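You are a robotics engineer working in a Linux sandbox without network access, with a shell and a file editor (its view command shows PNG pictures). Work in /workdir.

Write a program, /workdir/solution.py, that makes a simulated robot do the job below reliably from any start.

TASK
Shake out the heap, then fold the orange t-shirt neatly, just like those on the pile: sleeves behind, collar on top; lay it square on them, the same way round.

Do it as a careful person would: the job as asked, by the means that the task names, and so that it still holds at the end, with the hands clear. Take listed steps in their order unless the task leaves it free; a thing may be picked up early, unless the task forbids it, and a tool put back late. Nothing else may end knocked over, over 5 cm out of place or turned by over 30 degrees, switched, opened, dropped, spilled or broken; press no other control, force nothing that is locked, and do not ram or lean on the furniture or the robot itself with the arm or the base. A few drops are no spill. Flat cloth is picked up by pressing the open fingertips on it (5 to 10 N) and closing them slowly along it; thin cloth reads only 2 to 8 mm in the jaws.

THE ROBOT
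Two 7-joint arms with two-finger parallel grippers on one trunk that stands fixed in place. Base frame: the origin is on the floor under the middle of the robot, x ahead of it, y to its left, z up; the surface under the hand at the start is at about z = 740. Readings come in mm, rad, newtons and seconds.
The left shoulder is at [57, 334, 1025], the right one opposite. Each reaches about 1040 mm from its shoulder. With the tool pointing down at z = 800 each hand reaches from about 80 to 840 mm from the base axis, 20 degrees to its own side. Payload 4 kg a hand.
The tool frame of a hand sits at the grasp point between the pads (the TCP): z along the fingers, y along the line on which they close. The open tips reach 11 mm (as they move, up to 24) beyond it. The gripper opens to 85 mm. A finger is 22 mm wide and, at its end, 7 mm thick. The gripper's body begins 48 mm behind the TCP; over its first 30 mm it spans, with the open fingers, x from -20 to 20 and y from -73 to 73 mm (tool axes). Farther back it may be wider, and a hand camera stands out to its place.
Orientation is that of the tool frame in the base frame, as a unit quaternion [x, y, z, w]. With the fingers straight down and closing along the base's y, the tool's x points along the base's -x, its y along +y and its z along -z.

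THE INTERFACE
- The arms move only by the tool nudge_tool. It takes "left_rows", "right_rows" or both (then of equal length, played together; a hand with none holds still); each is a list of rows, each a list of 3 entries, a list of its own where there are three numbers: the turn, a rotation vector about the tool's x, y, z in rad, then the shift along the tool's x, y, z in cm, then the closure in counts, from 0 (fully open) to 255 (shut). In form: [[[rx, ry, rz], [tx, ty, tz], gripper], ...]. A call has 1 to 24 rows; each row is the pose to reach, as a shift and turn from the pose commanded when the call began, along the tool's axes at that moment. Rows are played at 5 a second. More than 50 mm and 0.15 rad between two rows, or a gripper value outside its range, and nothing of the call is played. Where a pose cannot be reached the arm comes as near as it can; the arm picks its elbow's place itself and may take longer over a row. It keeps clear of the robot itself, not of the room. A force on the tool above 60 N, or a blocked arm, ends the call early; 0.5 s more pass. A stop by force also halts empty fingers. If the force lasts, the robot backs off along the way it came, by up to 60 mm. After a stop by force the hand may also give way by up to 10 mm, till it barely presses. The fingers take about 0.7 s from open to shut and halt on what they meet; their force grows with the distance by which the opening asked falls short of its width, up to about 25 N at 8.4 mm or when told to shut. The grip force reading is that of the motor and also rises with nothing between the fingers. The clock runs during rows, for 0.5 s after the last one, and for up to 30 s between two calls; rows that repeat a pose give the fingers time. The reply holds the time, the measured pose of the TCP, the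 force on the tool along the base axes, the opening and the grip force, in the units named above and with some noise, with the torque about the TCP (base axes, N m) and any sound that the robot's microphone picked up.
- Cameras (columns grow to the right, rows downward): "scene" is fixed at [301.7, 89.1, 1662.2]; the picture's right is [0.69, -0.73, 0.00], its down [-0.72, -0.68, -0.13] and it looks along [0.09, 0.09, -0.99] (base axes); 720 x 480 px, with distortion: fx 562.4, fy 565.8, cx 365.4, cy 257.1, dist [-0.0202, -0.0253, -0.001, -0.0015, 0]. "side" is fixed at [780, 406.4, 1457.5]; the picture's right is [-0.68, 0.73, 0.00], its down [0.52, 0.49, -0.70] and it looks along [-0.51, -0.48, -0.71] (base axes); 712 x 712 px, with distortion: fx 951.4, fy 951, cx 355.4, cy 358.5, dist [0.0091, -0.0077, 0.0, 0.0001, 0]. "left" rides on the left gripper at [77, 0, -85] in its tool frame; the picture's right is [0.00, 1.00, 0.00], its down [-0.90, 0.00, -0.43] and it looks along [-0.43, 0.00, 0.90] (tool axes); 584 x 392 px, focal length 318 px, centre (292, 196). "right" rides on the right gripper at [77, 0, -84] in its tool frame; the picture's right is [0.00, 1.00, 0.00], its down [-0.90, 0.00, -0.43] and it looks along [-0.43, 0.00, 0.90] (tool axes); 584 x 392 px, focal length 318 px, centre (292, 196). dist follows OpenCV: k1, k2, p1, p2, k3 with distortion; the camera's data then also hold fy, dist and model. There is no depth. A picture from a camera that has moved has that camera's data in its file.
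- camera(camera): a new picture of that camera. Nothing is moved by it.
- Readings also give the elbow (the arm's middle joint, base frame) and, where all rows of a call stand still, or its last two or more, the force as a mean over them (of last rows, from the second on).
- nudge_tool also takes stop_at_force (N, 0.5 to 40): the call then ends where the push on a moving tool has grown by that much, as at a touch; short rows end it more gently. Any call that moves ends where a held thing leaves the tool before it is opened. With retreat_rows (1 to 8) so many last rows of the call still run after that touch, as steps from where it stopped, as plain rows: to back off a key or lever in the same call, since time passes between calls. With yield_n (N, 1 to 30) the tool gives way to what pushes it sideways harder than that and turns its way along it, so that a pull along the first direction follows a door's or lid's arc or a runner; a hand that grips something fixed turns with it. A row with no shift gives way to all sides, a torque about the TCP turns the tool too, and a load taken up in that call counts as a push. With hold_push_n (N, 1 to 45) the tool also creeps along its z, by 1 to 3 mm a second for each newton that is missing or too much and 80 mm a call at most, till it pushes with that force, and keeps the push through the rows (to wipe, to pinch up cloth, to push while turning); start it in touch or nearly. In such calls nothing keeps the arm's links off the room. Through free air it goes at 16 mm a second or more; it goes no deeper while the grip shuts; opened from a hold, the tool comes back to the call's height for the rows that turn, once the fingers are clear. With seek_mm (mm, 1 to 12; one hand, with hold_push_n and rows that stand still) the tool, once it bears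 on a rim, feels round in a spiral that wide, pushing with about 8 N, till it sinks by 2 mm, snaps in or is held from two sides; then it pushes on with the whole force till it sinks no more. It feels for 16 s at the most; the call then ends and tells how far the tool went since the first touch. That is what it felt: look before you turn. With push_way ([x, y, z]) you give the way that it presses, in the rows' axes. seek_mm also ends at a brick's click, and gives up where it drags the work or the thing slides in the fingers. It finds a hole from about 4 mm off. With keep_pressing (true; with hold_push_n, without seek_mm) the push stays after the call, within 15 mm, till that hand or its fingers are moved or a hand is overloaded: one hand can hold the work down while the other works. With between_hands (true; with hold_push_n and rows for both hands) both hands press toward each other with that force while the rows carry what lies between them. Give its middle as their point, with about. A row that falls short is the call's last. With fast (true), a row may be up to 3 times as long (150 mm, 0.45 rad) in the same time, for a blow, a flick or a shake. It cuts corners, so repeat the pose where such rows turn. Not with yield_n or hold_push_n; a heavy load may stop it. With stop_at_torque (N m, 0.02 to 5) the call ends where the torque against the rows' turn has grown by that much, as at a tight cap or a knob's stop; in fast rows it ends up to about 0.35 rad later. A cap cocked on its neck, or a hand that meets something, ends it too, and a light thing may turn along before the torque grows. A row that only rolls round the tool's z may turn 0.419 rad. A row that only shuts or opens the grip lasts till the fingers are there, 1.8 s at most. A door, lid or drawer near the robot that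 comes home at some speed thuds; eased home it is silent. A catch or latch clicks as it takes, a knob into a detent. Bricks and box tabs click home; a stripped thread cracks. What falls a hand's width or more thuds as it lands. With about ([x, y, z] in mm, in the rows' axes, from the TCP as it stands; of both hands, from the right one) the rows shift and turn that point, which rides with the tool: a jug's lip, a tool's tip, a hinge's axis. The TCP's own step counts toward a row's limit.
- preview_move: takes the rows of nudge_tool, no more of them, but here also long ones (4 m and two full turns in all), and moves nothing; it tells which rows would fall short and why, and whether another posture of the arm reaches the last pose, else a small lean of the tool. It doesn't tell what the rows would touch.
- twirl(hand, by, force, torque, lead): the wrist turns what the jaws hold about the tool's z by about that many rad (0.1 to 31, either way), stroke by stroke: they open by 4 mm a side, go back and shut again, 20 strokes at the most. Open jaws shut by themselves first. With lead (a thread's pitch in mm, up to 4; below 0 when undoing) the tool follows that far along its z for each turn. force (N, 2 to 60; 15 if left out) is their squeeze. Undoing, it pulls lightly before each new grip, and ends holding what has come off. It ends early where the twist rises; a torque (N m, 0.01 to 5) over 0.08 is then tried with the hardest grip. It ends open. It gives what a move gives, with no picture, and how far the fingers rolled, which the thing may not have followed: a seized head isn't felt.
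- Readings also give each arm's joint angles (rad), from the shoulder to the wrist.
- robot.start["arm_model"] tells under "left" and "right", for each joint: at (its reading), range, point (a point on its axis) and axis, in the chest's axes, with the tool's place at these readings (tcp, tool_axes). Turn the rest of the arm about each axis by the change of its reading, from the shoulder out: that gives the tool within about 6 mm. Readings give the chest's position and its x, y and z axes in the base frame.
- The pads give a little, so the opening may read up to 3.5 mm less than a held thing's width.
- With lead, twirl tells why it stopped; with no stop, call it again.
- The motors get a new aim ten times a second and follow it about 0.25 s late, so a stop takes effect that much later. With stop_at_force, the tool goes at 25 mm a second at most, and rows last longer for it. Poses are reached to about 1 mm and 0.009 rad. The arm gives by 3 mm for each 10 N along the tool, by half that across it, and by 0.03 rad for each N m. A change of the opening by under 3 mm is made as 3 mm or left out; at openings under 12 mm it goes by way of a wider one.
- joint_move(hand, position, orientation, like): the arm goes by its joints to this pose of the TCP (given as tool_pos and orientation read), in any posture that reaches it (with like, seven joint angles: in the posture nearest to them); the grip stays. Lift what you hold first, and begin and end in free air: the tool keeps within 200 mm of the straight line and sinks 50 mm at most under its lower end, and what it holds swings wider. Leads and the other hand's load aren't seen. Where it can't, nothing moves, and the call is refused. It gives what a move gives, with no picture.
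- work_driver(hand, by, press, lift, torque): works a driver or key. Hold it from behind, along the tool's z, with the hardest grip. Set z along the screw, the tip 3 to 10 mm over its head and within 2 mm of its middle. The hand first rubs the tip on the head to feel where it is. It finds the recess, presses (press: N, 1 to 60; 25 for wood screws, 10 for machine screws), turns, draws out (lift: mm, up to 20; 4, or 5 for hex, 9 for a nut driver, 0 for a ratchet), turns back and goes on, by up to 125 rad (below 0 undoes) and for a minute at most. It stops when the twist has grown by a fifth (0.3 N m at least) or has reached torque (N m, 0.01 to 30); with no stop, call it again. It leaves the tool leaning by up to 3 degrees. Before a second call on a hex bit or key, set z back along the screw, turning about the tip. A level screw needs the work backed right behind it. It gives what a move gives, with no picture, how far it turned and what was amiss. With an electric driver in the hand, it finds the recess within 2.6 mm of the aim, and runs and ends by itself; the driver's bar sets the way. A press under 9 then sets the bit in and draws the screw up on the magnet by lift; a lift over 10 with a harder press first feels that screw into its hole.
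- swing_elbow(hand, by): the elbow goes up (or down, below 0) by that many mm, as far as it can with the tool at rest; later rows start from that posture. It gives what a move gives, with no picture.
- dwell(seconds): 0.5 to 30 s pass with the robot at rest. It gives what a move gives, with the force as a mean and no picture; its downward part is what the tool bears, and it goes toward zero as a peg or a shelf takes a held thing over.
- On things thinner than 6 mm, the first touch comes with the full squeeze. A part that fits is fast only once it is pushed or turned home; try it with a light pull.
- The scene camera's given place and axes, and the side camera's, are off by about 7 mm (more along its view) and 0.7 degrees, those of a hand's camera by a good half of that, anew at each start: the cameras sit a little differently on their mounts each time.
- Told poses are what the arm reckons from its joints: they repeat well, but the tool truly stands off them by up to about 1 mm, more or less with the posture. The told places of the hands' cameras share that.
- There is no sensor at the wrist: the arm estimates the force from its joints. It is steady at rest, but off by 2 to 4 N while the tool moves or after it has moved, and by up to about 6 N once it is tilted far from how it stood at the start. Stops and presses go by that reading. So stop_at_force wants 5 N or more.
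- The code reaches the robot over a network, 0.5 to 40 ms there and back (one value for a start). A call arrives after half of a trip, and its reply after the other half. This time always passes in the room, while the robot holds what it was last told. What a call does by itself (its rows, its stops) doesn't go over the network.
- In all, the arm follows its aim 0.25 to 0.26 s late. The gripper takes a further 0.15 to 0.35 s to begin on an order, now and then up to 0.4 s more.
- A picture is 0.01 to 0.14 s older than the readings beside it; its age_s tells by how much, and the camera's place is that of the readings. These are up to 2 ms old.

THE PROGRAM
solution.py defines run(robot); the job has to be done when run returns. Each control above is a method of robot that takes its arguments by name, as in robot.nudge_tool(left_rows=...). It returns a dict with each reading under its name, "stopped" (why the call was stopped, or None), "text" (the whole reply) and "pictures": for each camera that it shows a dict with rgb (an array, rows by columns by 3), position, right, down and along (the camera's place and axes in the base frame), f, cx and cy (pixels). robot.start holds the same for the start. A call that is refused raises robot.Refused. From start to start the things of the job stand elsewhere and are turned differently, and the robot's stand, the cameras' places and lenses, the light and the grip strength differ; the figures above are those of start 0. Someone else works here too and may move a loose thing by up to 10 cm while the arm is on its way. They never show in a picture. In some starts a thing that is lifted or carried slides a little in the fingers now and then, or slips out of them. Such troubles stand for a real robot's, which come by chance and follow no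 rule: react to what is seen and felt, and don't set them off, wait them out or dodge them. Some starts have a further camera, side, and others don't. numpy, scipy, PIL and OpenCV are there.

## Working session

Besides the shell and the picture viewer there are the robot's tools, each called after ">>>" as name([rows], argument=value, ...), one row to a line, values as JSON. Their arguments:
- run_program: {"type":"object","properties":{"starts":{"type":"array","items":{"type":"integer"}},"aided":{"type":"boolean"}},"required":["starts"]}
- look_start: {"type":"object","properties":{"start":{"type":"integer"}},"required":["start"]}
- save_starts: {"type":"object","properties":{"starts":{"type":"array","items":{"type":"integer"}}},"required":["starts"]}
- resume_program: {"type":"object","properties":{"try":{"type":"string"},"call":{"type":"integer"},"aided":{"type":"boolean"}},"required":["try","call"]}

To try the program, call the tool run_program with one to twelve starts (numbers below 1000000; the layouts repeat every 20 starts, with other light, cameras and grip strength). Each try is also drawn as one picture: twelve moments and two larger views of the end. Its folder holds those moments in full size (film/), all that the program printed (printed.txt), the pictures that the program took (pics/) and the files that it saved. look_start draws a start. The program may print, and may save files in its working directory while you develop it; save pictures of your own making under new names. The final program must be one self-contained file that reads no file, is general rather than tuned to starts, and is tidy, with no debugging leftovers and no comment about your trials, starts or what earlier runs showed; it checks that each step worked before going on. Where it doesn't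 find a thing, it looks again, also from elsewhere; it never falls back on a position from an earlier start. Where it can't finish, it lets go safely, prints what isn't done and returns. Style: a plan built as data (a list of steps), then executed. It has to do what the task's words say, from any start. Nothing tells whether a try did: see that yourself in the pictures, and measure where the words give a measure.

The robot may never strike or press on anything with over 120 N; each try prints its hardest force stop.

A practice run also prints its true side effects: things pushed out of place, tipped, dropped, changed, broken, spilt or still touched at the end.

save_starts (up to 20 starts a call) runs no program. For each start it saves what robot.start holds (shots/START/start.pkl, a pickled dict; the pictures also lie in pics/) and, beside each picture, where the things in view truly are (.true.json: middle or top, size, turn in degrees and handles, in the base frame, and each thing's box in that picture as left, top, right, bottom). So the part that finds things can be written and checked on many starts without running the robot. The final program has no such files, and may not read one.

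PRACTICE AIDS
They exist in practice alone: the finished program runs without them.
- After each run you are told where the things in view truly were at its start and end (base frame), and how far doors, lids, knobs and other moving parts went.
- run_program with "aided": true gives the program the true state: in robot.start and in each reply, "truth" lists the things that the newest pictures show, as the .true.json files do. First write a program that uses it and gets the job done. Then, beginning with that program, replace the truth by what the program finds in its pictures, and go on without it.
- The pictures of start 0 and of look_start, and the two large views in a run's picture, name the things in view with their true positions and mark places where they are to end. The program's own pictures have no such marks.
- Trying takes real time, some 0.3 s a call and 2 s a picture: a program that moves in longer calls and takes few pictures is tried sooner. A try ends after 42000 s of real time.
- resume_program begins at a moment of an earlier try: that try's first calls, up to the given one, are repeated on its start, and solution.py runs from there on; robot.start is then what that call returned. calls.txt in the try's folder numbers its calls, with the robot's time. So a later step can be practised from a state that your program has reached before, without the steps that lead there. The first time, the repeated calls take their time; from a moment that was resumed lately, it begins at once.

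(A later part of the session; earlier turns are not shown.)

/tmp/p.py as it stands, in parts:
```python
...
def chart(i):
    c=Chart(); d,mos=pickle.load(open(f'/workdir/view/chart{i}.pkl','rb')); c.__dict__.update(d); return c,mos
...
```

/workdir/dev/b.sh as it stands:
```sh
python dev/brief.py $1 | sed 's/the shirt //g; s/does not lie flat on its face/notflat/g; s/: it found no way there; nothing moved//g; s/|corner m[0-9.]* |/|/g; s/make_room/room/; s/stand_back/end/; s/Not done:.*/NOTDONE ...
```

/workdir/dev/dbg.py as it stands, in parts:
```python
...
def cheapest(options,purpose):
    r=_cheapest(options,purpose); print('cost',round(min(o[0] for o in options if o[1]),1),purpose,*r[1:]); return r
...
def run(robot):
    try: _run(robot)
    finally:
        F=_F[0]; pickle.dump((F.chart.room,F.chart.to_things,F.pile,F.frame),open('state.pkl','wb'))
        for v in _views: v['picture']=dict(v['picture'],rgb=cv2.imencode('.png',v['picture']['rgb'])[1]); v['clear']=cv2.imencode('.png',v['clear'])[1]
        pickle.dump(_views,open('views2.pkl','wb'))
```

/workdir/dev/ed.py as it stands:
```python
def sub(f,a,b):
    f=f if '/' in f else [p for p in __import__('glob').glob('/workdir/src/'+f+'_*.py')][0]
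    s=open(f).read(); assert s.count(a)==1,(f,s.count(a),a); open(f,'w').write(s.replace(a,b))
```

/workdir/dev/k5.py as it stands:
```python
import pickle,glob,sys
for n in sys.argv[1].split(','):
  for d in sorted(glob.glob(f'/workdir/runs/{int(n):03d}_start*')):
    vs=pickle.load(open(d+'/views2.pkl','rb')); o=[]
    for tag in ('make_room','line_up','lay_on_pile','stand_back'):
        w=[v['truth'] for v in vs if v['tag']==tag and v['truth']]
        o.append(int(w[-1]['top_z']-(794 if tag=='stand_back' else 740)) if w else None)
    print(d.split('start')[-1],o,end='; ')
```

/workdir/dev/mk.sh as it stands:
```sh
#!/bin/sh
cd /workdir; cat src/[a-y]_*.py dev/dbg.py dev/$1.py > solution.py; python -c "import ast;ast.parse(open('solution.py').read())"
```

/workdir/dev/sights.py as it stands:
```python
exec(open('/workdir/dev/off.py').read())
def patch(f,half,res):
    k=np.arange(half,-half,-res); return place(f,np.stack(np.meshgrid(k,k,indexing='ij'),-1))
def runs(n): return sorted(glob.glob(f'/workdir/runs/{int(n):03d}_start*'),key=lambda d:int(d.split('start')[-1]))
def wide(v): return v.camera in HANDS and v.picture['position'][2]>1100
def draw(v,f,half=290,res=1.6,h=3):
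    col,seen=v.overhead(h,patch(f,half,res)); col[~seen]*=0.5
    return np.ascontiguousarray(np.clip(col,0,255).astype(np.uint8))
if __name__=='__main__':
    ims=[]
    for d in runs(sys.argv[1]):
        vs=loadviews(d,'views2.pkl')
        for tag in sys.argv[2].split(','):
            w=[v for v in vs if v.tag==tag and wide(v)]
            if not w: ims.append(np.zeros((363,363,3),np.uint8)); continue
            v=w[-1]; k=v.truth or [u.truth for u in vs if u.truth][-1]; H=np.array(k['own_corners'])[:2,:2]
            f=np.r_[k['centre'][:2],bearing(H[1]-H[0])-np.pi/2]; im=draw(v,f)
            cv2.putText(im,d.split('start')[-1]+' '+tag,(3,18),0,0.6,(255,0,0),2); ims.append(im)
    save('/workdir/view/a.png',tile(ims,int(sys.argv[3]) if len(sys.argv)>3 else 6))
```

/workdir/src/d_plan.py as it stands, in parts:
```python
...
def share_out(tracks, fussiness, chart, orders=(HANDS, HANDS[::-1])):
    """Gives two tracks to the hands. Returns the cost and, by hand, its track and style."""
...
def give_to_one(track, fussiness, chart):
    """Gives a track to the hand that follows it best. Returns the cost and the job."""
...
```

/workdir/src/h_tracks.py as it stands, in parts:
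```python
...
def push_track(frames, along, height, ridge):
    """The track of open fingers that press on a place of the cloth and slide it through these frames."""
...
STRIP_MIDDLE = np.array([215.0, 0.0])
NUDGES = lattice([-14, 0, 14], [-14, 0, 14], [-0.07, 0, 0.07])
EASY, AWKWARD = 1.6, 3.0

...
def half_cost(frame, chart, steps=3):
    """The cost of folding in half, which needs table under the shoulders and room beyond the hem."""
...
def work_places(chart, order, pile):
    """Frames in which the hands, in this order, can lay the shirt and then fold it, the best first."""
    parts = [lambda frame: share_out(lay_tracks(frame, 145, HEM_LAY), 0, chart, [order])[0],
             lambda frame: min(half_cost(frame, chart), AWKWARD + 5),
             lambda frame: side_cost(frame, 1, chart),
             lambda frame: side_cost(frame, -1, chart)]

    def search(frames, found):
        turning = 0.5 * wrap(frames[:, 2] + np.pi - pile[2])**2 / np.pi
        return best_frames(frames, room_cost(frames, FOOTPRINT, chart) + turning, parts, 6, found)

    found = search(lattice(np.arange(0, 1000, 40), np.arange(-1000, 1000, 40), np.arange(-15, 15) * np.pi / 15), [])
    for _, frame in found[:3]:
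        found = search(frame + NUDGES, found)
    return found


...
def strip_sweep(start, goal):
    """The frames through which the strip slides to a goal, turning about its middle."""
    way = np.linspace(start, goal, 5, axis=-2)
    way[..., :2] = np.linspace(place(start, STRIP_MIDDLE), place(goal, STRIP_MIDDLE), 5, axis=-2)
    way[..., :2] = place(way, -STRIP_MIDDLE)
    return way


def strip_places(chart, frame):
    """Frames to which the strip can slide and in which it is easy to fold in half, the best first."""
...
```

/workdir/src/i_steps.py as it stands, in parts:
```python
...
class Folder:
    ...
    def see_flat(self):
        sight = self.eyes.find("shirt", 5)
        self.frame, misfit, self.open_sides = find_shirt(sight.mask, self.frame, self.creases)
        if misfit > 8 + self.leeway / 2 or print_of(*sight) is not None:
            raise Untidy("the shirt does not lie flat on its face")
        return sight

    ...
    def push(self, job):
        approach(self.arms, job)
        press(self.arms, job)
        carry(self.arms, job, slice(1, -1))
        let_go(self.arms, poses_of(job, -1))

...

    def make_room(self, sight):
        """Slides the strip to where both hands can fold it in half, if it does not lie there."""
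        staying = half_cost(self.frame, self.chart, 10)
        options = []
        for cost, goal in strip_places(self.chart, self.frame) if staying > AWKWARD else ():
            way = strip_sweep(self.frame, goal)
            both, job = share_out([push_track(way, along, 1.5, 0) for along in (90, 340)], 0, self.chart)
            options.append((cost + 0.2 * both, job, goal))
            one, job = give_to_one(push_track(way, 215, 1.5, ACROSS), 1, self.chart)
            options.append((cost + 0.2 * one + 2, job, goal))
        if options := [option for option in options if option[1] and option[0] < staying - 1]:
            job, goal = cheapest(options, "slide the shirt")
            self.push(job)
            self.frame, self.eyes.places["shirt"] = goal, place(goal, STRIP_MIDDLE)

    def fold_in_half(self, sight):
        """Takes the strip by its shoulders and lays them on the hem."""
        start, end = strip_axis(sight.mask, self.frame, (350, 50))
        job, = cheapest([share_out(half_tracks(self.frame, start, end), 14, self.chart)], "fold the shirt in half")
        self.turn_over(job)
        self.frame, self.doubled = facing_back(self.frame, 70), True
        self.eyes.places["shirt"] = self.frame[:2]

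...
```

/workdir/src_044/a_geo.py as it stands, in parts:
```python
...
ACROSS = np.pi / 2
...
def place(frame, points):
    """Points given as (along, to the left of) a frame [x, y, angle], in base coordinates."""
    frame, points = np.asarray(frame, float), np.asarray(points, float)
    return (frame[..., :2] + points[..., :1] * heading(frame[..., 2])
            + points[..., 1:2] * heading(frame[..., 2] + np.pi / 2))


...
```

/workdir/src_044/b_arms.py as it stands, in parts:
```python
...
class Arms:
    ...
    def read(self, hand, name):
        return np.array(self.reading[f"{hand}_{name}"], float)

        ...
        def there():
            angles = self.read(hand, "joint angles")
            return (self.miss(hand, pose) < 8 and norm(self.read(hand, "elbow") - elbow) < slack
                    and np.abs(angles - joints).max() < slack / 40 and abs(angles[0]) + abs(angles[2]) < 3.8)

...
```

```bash
cd /workdir && cat > /tmp/e.py <<'E'
exec(open('dev/ed.py').read())
s=open('src/i_steps.py').read()
a=s.index('    def make_room'); b=s.index('    def fold_in_half')
s=s[:a]+'''    def make_room(self, sight):
        """Slides the strip to where both hands can fold it in half, if it does not lie there."""
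        for least_gain in (1, 2, 4):
            staying, options = half_cost(self.frame, self.chart, 10), []
            for cost, goal in strip_places(self.chart, self.frame) if staying > AWKWARD + least_gain else ():
                way = strip_sweep(self.frame, goal)
                both, job = share_out([push_track(way, along, 1.5, 0) for along in (90, 340)], 0, self.chart)
                options.append((cost + 0.2 * both, job, goal))
                one, job = give_to_one(push_track(way, STRIP_MIDDLE[0], 1.5, ACROSS), 1, self.chart)
                options.append((cost + 0.2 * one + 2, job, goal))
            options = [option for option in options if option[1] and option[0] < staying - least_gain]
            if not options:
                return
            job, goal = cheapest(options, "slide the shirt")
            self.push(job)
            self.frame, self.eyes.places["shirt"] = goal, place(goal, STRIP_MIDDLE)
            self.see_flat()

'''+s[b:]
open('src/i_steps.py','w').write(s)
sub('h','EASY, AWKWARD = 1.6, 3.0','EASY, AWKWARD = 1.6, 2.0')
sub('h','AWKWARD + 5','AWKWARD + 6')
sub('dev/dbg.py',"F.pile,F.frame),open","F.pile,F.chart.to_edge),open")
E
python /tmp/e.py; sh dev/mk.sh lax
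```

```text
(no output)
```

>>> run_program(starts=[135,137,125,138,122,136,121,124,126,129,134,139], aided=true)

```text
start 135: the program ran to its end; ended at 362 s after 160 calls; force stops 0; side effects: none; picture: runs/045_start135/film.png
truly, at the start (base frame, mm): small orange t-shirt middle [530.0, -412.0, 772.0], its own corners (two of the hem, then the upper outer ends) [[572.0, -479.0, 741.0], [530.0, -420.0, 741.0], [592.0, -321.0, 741.0], [489.0, -497.0, 741.0]], the middle of its top edge [509.0, -327.0, 745.0], 21% lying open; folded teal t-shirt middle [210.0, -686.0, 783.0], turned -146.0 degrees
truly, at the end (base frame, mm): small orange t-shirt middle [178.0, -678.0, 806.0], its own corners (two of the hem, then the upper outer ends) [[254.0, -732.0, 803.0], [188.0, -758.0, 802.0], [144.0, -725.0, 804.0], [206.0, -591.0, 809.0]], the middle of its top edge [242.0, -777.0, 795.0], 28% lying open; folded blue t-shirt middle [212.0, -696.0, 762.0], turned -149.0 degrees

start 137: the program ran to its end; ended at 325 s after 140 calls; force stops 0; side effects: none; picture: runs/045_start137/film.png
truly, at the start (base frame, mm): small orange t-shirt middle [576.0, -528.0, 772.0], its own corners (two of the hem, then the upper outer ends) [[617.0, -596.0, 741.0], [576.0, -536.0, 741.0], [639.0, -438.0, 741.0], [534.0, -613.0, 741.0]], the middle of its top edge [556.0, -443.0, 745.0], 20% lying open; folded teal t-shirt middle [303.0, -740.0, 783.0], turned -139.0 degrees
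truly, at the end (base frame, mm): small orange t-shirt middle [263.0, -754.0, 806.0], its own corners (two of the hem, then the upper outer ends) [[357.0, -772.0, 802.0], [288.0, -822.0, 803.0], [263.0, -809.0, 809.0], [302.0, -710.0, 814.0]], the middle of its top edge [344.0, -843.0, 795.0], 29% lying open

start 125: the program ran to its end; ended at 373 s after 154 calls; force stops 0; side effects: none; picture: runs/045_start125/film.png
truly, at the start (base frame, mm): small orange t-shirt middle [390.0, -582.0, 772.0], its own corners (two of the hem, then the upper outer ends) [[459.0, -622.0, 741.0], [394.0, -589.0, 741.0], [403.0, -473.0, 741.0], [394.0, -677.0, 741.0]], the middle of its top edge [333.0, -517.0, 745.0], 20% lying open
truly, at the end (base frame, mm): small orange t-shirt middle [105.0, -824.0, 806.0], its own corners (two of the hem, then the upper outer ends) [[188.0, -837.0, 803.0], [140.0, -886.0, 805.0], [107.0, -869.0, 803.0], [128.0, -762.0, 811.0]], the middle of its top edge [204.0, -892.0, 795.0], 29% lying open; squeezer cone middle [642.0, -393.0, 773.0], turned -140.0 degrees

start 138: the program ran to its end; ended at 278 s after 114 calls; force stops 0; side effects: none; picture: runs/045_start138/film.png
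truly, at the start (base frame, mm): small orange t-shirt middle [451.0, 421.0, 772.0], its own corners (two of the hem, then the upper outer ends) [[487.0, 492.0, 741.0], [457.0, 425.0, 741.0], [341.0, 429.0, 741.0], [545.0, 430.0, 741.0]], the middle of its top edge [389.0, 361.0, 745.0], 21% lying open; squeezer cone middle [319.0, 687.0, 773.0], turned -50.0 degrees; pip ring middle [386.0, 743.0, 759.0], turned -50.0 degrees; squeezer cover middle [467.0, 807.0, 785.0], turned -50.0 degrees; squeezer beaker middle [287.0, 796.0, 787.0], turned -50.0 degrees; squeezer board middle [364.0, 798.0, 746.0], turned -50.0 degrees; folded teal t-shirt middle [767.0, 145.0, 783.0], turned -49.0 degrees; folded blue t-shirt middle [772.0, 154.0, 762.0], turned -52.0 degrees; squeezer strainer middle [379.0, 880.0, 765.0], turned -50.0 degrees; linen board middle [768.0, 152.0, 746.0], turned -51.0 degrees
truly, at the end (base frame, mm): small orange t-shirt middle [358.0, 464.0, 759.0], its own corners (two of the hem, then the upper outer ends) [[254.0, 446.0, 759.0], [282.0, 523.0, 752.0], [318.0, 490.0, 747.0], [346.0, 444.0, 763.0]], the middle of its top edge [312.0, 536.0, 772.0], 25% lying open; squeezer cone middle [319.0, 687.0, 773.0], turned -50.0 degrees

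start 122: the program ran to its end; ended at 454 s after 180 calls; force stops 0; side effects: none; picture: runs/045_start122/film.png
truly, at the start (base frame, mm): small orange t-shirt middle [651.0, 142.0, 772.0], its own corners (two of the hem, then the upper outer ends) [[729.0, 158.0, 741.0], [658.0, 140.0, 741.0], [589.0, 233.0, 741.0], [716.0, 74.0, 741.0]], the middle of its top edge [565.0, 154.0, 745.0], 21% lying open; folded teal t-shirt middle [692.0, -222.0, 783.0], turned -113.0 degrees; folded blue t-shirt middle [700.0, -218.0, 762.0], turned -116.0 degrees; squeezer cone middle [623.0, 419.0, 773.0], turned -83.0 degrees; linen board middle [698.0, -220.0, 746.0], turned -114.0 degrees; pip ring middle [710.0, 429.0, 759.0], turned -83.0 degrees; squeezer beaker middle [655.0, 528.0, 787.0], turned -83.0 degrees; squeezer board middle [721.0, 487.0, 746.0], turned -83.0 degrees
truly, at the end (base frame, mm): small orange t-shirt middle [682.0, -221.0, 806.0], its own corners (two of the hem, then the upper outer ends) [[767.0, -217.0, 801.0], [749.0, -278.0, 796.0], [676.0, -262.0, 806.0], [729.0, -188.0, 802.0]], the middle of its top edge [783.0, -265.0, 795.0], 28% lying open; squeezer cone middle [623.0, 419.0, 773.0], turned -83.0 degrees; squeezer beaker middle [655.0, 528.0, 787.0], turned -83.0 degrees

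start 136: the program ran to its end; ended at 426 s after 150 calls; force stops 0; side effects: none; picture: runs/045_start136/film.png
truly, at the start (base frame, mm): small orange t-shirt middle [641.0, -28.0, 772.0], its own corners (two of the hem, then the upper outer ends) [[713.0, -60.0, 741.0], [645.0, -34.0, 741.0], [642.0, 82.0, 741.0], [654.0, -121.0, 741.0]], the middle of its top edge [577.0, 31.0, 745.0], 21% lying open; folded teal t-shirt middle [607.0, -394.0, 783.0], turned -78.0 degrees; folded blue t-shirt middle [617.0, -383.0, 762.0], turned -81.0 degrees; squeezer cone middle [706.0, 285.0, 773.0], turned -94.0 degrees; linen board middle [611.0, -389.0, 746.0], turned -79.0 degrees; squeezer beaker middle [757.0, 385.0, 787.0], turned -94.0 degrees; pip ring middle [792.0, 279.0, 759.0], turned -94.0 degrees; squeezer board middle [814.0, 334.0, 746.0], turned -94.0 degrees
truly, at the end (base frame, mm): small orange t-shirt middle [599.0, -402.0, 806.0], its own corners (two of the hem, then the upper outer ends) [[663.0, -343.0, 804.0], [674.0, -418.0, 803.0], [620.0, -435.0, 808.0], [615.0, -350.0, 808.0]], the middle of its top edge [715.0, -390.0, 795.0], 28% lying open; folded teal t-shirt middle [607.0, -395.0, 783.0], turned -78.0 degrees; folded blue t-shirt middle [617.0, -383.0, 762.0], turned -81.0 degrees; linen board middle [611.0, -389.0, 746.0], turned -79.0 degrees

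start 121: the program ran to its end; ended at 395 s after 153 calls; force stops 0; side effects: none; picture: runs/045_start121/film.png
truly, at the start (base frame, mm): small orange t-shirt middle [632.0, 192.0, 772.0], its own corners (two of the hem, then the upper outer ends) [[711.0, 202.0, 741.0], [639.0, 189.0, 741.0], [575.0, 287.0, 741.0], [692.0, 119.0, 741.0]], the middle of its top edge [546.0, 209.0, 745.0], 20% lying open; squeezer cone middle [658.0, 415.0, 773.0], turned -84.0 degrees; pip ring middle [744.0, 424.0, 759.0], turned -84.0 degrees; squeezer beaker middle [691.0, 523.0, 787.0], turned -84.0 degrees; folded teal t-shirt middle [718.0, -331.0, 783.0], turned -104.0 degrees; folded blue t-shirt middle [727.0, -327.0, 762.0], turned -106.0 degrees; squeezer board middle [756.0, 482.0, 746.0], turned -84.0 degrees
truly, at the end (base frame, mm): small orange t-shirt middle [700.0, -327.0, 806.0], its own corners (two of the hem, then the upper outer ends) [[769.0, -290.0, 806.0], [756.0, -368.0, 802.0], [702.0, -386.0, 808.0], [730.0, -275.0, 804.0]], the middle of its top edge [819.0, -350.0, 795.0], 29% lying open; squeezer cone middle [658.0, 415.0, 773.0], turned -84.0 degrees

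start 124: the program ran to its end; ended at 127 s after 65 calls; force stops 0; side effects: none; picture: runs/045_start124/film.png
truly, at the start (base frame, mm): small orange t-shirt middle [501.0, 235.0, 772.0], its own corners (two of the hem, then the upper outer ends) [[580.0, 227.0, 741.0], [507.0, 231.0, 741.0], [468.0, 340.0, 741.0], [543.0, 151.0, 741.0]], the middle of its top edge [422.0, 271.0, 745.0], 21% lying open; squeezer beaker middle [553.0, 566.0, 787.0], turned -91.0 degrees; squeezer cone middle [508.0, 462.0, 773.0], turned -91.0 degrees; pip ring middle [595.0, 462.0, 759.0], turned -91.0 degrees; squeezer board middle [613.0, 518.0, 746.0], turned -91.0 degrees; squeezer strainer middle [679.0, 570.0, 765.0], turned -91.0 degrees; squeezer cover middle [697.0, 457.0, 785.0], turned -91.0 degrees; folded teal t-shirt middle [492.0, -275.0, 783.0], turned -105.0 degrees
truly, at the end (base frame, mm): small orange t-shirt middle [501.0, 235.0, 772.0], its own corners (two of the hem, then the upper outer ends) [[580.0, 227.0, 741.0], [507.0, 231.0, 741.0], [468.0, 340.0, 741.0], [543.0, 151.0, 741.0]], the middle of its top edge [422.0, 271.0, 745.0], 21% lying open; folded teal t-shirt middle [492.0, -275.0, 783.0], turned -105.0 degrees; folded blue t-shirt middle [502.0, -275.0, 762.0], turned -108.0 degrees; squeezer beaker middle [553.0, 566.0, 787.0], turned -91.0 degrees; pip ring middle [595.0, 462.0, 759.0], turned -91.0 degrees; linen board middle [498.0, -272.0, 746.0], turned -106.0 degrees; squeezer board middle [613.0, 518.0, 746.0], turned -91.0 degrees; squeezer cover middle [697.0, 457.0, 785.0], turned -91.0 degrees

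start 126: the program ran to its end; ended at 348 s after 142 calls; force stops 0; side effects: none; picture: runs/045_start126/film.png
truly, at the start (base frame, mm): small orange t-shirt middle [605.0, -478.0, 772.0], its own corners (two of the hem, then the upper outer ends) [[656.0, -539.0, 741.0], [606.0, -485.0, 741.0], [655.0, -379.0, 741.0], [576.0, -568.0, 741.0]], the middle of its top edge [573.0, -397.0, 745.0], 21% lying open; folded teal t-shirt middle [365.0, -734.0, 783.0], turned -128.0 degrees; folded blue t-shirt middle [377.0, -737.0, 762.0], turned -131.0 degrees; linen board middle [372.0, -733.0, 746.0], turned -129.0 degrees
truly, at the end (base frame, mm): small orange t-shirt middle [338.0, -741.0, 804.0], its own corners (two of the hem, then the upper outer ends) [[411.0, -751.0, 803.0], [369.0, -802.0, 803.0], [380.0, -781.0, 801.0], [349.0, -638.0, 790.0]], the middle of its top edge [451.0, -801.0, 795.0], 32% lying open; folded teal t-shirt middle [355.0, -753.0, 783.0], turned -123.0 degrees; folded blue t-shirt middle [376.0, -739.0, 762.0], turned -130.0 degrees

start 129: the program ran to its end; ended at 306 s after 131 calls; force stops 0; side effects: none; picture: runs/045_start129/film.png
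truly, at the start (base frame, mm): small orange t-shirt middle [525.0, -381.0, 772.0], its own corners (two of the hem, then the upper outer ends) [[600.0, -358.0, 741.0], [532.0, -383.0, 741.0], [453.0, -298.0, 741.0], [597.0, -443.0, 741.0]], the middle of its top edge [438.0, -380.0, 745.0], 21% lying open; squeezer cone middle [546.0, -127.0, 773.0], turned -87.0 degrees; squeezer beaker middle [586.0, -21.0, 787.0], turned -87.0 degrees; pip ring middle [633.0, -122.0, 759.0], turned -87.0 degrees; squeezer board middle [648.0, -66.0, 746.0], turned -87.0 degrees
truly, at the end (base frame, mm): small orange t-shirt middle [574.0, -862.0, 803.0], its own corners (two of the hem, then the upper outer ends) [[652.0, -801.0, 803.0], [646.0, -881.0, 801.0], [596.0, -918.0, 808.0], [565.0, -806.0, 802.0]], the middle of its top edge [688.0, -826.0, 795.0], 30% lying open

start 134: the program ran to its end; ended at 353 s after 147 calls; force stops 0; side effects: none; picture: runs/045_start134/film.png
truly, at the start (base frame, mm): small orange t-shirt middle [570.0, -464.0, 772.0], its own corners (two of the hem, then the upper outer ends) [[649.0, -453.0, 741.0], [577.0, -467.0, 741.0], [513.0, -370.0, 741.0], [631.0, -536.0, 741.0]], the middle of its top edge [485.0, -448.0, 745.0], 21% lying open; squeezer beaker middle [646.0, -73.0, 787.0], turned -96.0 degrees; squeezer cone middle [590.0, -172.0, 773.0], turned -96.0 degrees; squeezer board middle [700.0, -127.0, 746.0], turned -96.0 degrees; pip ring middle [677.0, -181.0, 759.0], turned -96.0 degrees; squeezer strainer middle [771.0, -81.0, 765.0], turned -96.0 degrees; folded teal t-shirt middle [529.0, -830.0, 783.0], turned -111.0 degrees; squeezer cover middle [779.0, -196.0, 785.0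], turned -96.0 degrees; folded blue t-shirt middle [538.0, -831.0, 762.0], turned -113.0 degrees; linen board middle [535.0, -828.0, 746.0], turned -112.0 degrees
truly, at the end (base frame, mm): small orange t-shirt middle [516.0, -830.0, 805.0], its own corners (two of the hem, then the upper outer ends) [[607.0, -825.0, 803.0], [577.0, -890.0, 803.0], [538.0, -877.0, 805.0], [527.0, -766.0, 809.0]], the middle of its top edge [612.0, -872.0, 796.0], 29% lying open

start 139: the program ran to its end; ended at 441 s after 164 calls; force stops 0; side effects: none; picture: runs/045_start139/film.png
truly, at the start (base frame, mm): small orange t-shirt middle [614.0, 86.0, 772.0], its own corners (two of the hem, then the upper outer ends) [[693.0, 82.0, 741.0], [620.0, 82.0, 741.0], [575.0, 190.0, 741.0], [660.0, 4.0, 741.0]], the middle of its top edge [533.0, 118.0, 745.0], 21% lying open; folded teal t-shirt middle [557.0, -363.0, 783.0], turned -83.0 degrees; folded blue t-shirt middle [569.0, -352.0, 762.0], turned -86.0 degrees; squeezer cone middle [675.0, 340.0, 773.0], turned -94.0 degrees; linen board middle [562.0, -358.0, 746.0], turned -85.0 degrees; squeezer beaker middle [727.0, 440.0, 787.0], turned -94.0 degrees; pip ring middle [761.0, 333.0, 759.0], turned -94.0 degrees; squeezer board middle [784.0, 388.0, 746.0], turned -94.0 degrees; squeezer cover middle [864.0, 322.0, 785.0], turned -94.0 degrees; squeezer strainer middle [852.0, 436.0, 765.0], turned -94.0 degrees
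truly, at the end (base frame, mm): small orange t-shirt middle [542.0, -373.0, 804.0], its own corners (two of the hem, then the upper outer ends) [[604.0, -317.0, 804.0], [611.0, -377.0, 801.0], [578.0, -402.0, 809.0], [571.0, -330.0, 802.0]], the middle of its top edge [661.0, -355.0, 796.0], 30% lying open; folded teal t-shirt middle [557.0, -363.0, 783.0], turned -83.0 degrees; folded blue t-shirt middle [569.0, -352.0, 762.0], turned -86.0 degrees; linen board middle [562.0, -358.0, 746.0], turned -85.0 degrees; squeezer cone middle [675.0, 340.0, 773.0], turned -94.0 degrees
```

```bash
cd /workdir; cat > dev/r.sh <<'E'
sh dev/b.sh $1 2000 | sed -E 's/ w[0-9./]+//g; s/\|spread_again m[0-9.]+ \|/|/; s/ on pile \[[^]]*28[0-9]\.\] [-0-9.]+//; s/\|pat \[[-0-9]+\] c[0-9.]+ \|end \[[-0-9]+\]/|end/; s/ \| \|shake/ shake/; s/ m[0-4]\.[0-9]//g' | cut -c1-${2:-600}
E
sh dev/r.sh 45; python dev/k5.py 45; N=250 python dev/pk.py 45 all fold_in_half,stand_back 6
```

```text
121 shake c8.6 |spread hem 5.1 c10.0 |side c1.0 |corner c0.9 |side |room [-14,-15,-18] c1.6 |half c0.7 |line_up c0.9 |pile [-21,-21,-23,-11,-24,-25] c0.6 |end [-23,-17,-27,-12,-25,-17,-14] on pile [-4.  1.] 5.1
122 | **the right arm found no way** shake c10.1 |spread hem 6.4 c11.0 |side |side |room [-21,-12,-17] c4.4 |half c1.8 |line_up c5.2 c1.1 |pile [-21,-27,-16,-12,-24,-17] on pile [ -3. 290.] 1.4 c0.7 |end [-18,-19,-21,-10,-25,-21,-19] on pile [ 1. -3.] 2.2
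124 shake **no look showed the whole shirt** |shake **no look showed the whole shirt** |shake **no look showed the whole shirt** NOTDONE
125 shake c10.4 |spread hem 1.6 c14.7 |side c0.2 |corner c0.7 |side c0.4 |corner c0.5 |room [-15,-13,-17] c8.0 |half c2.8 |line_up c2.1 c0.7 |pile [-21,-27,-13,-8,-29,-21] on pile [ -0. 292.] -2.0 c0.6 |end [-19,-22,-22,-12,-30,-23,-19] on pile [ 3. -3.] -3.5
126 shake c10.9 |spread hem 1.7 c11.9 |side c1.0 |corner c0.2 |side |room [-12,-9,-21] c9.4 |half c5.0 |line_up c4.4 |pile [-6,-17,-23,-8,-27,-25] on pile [ 10. 290.] -3.9 c0.7 |end [-15,-1,-29,-5,-21,-19,-7] on pile [-2.  1.] 4.8
129 shake c7.0 |spread hem 2.8 c7.0 |side m6.2 c0.8 |corner c0.3 |side c0.7 |corner c0.3 |room [-15,-13,-19] |half c2.7 |line_up c0.3 |pile [-17,-8,-31,-10,-35,-17] c0.5 |end [-19,-1,-41,-11,-33,-19,-2] on pile [  8. -12.] -4.2
134 shake c10.8 |spread hem 1.3 c14.1 |side c0.5 |corner c0.2 |side c0.4 |corner c0.3 |room [-10,-14,-15] c3.0 |half c2.0 |line_up c1.6 |pile [-23,-34,-12,-12,-26,-25] c0.5 |end [-13,-17,-26,-10,-17,-23,-14] on pile [-4. -2.] -0.5
135 shake c8.9 |spread hem 3.1 c11.6 |spread_again m5.2 hem 3.1 c11.3 |side c0.9 |corner c0.2 |side c0.2 |corner c0.2 |room [-15,-11,-14] c13.2 |half c5.8 **seems to have been moved** |half c5.6 |line_up c3.2 |pile [-24,-22,-21,-11,-33,-19] c1.0 |end [-23,-8,-38,-13,-35,-23,-13] on pile [-5.  3.] 2.4
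136 shake c8.0 |spread hem 2.8 c10.7 |side |side |room [-18,-15,-20] c4.9 |half c3.1 |line_up c1.1 |pile [-22,-24,-24,-12,-29,-15] c0.5 |end [-24,-14,-29,-11,-25,-9,-18] on pile [-0. -3.] 2.2
137 shake c12.5 |spread hem 1.8 c12.0 |side c1.0 |corner c0.3 |side c0.2 |corner c0.3 |room [-13,-10,-14] c12.1 m6.1 |half m6.3 c4.8 |line_up c5.9 |pile [-22,-26,-13,-6,-19,-25] on pile [ -3. 292.] -2.3 c1.2 |end [-24,-13,-22,-7,-22,-19,-19] on pile [-3. -1.] 1.3
138 shake c7.8 |spread hem 2.1 c7.1 |side c0.1 |corner c0.9 |side c0.3 |corner c0.4 |room [-22,-15,-17] c2.7 |half c2.0 |line_up **the front of the folded shirt does not show** NOTDONE
139 shake c7.9 |spread hem 1.3 c9.2 |spread_again m5.5 hem 2.3 c9.2 |side c1.7 |corner c1.1 |side |room [-23,-11,-22] c1.8 |half c0.7 |line_up c1.1 |pile [-18,-20,-23,-10,-29,-11] c0.5 |end [-18,-13,-34,-13,-28,-17,-7] on pile [-6. -5.] 4.5
121 [35, 35, 35, 30]; 122 [32, 34, 34, 30]; 124 [None, None, None, None]; 125 [39, 39, 39, 35]; 126 [38, 45, 45, 28]; 129 [35, 44, 44, 31]; 134 [34, 39, 39, 30]; 135 [34, 41, 41, 34]; 136 [40, 34, 34, 32]; 137 [41, 38, 38, 33]; 138 [36, 68, None, None]; 139 [39, 33, 33, 28]; 
```

```bash
cd /workdir && ls && wc -l src/*.py && ls runs | tail -14
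```

```text
dev
log.txt
pics
runs
shots
solution.py
src
src_027
src_030
src_032
src_034
src_044
start0
view
  142 src/a_geo.py
  112 src/b_arms.py
  174 src/c_see.py
  116 src/d_plan.py
  132 src/e_do.py
  198 src/f_shape.py
  112 src/g_eyes.py
  213 src/h_tracks.py
  295 src/i_steps.py
   55 src/j_run.py
 1549 total
044_start117
044_start118
045_start121
045_start122
045_start124
045_start125
045_start126
045_start129
045_start134
045_start135
045_start136
045_start137
045_start138
045_start139
```

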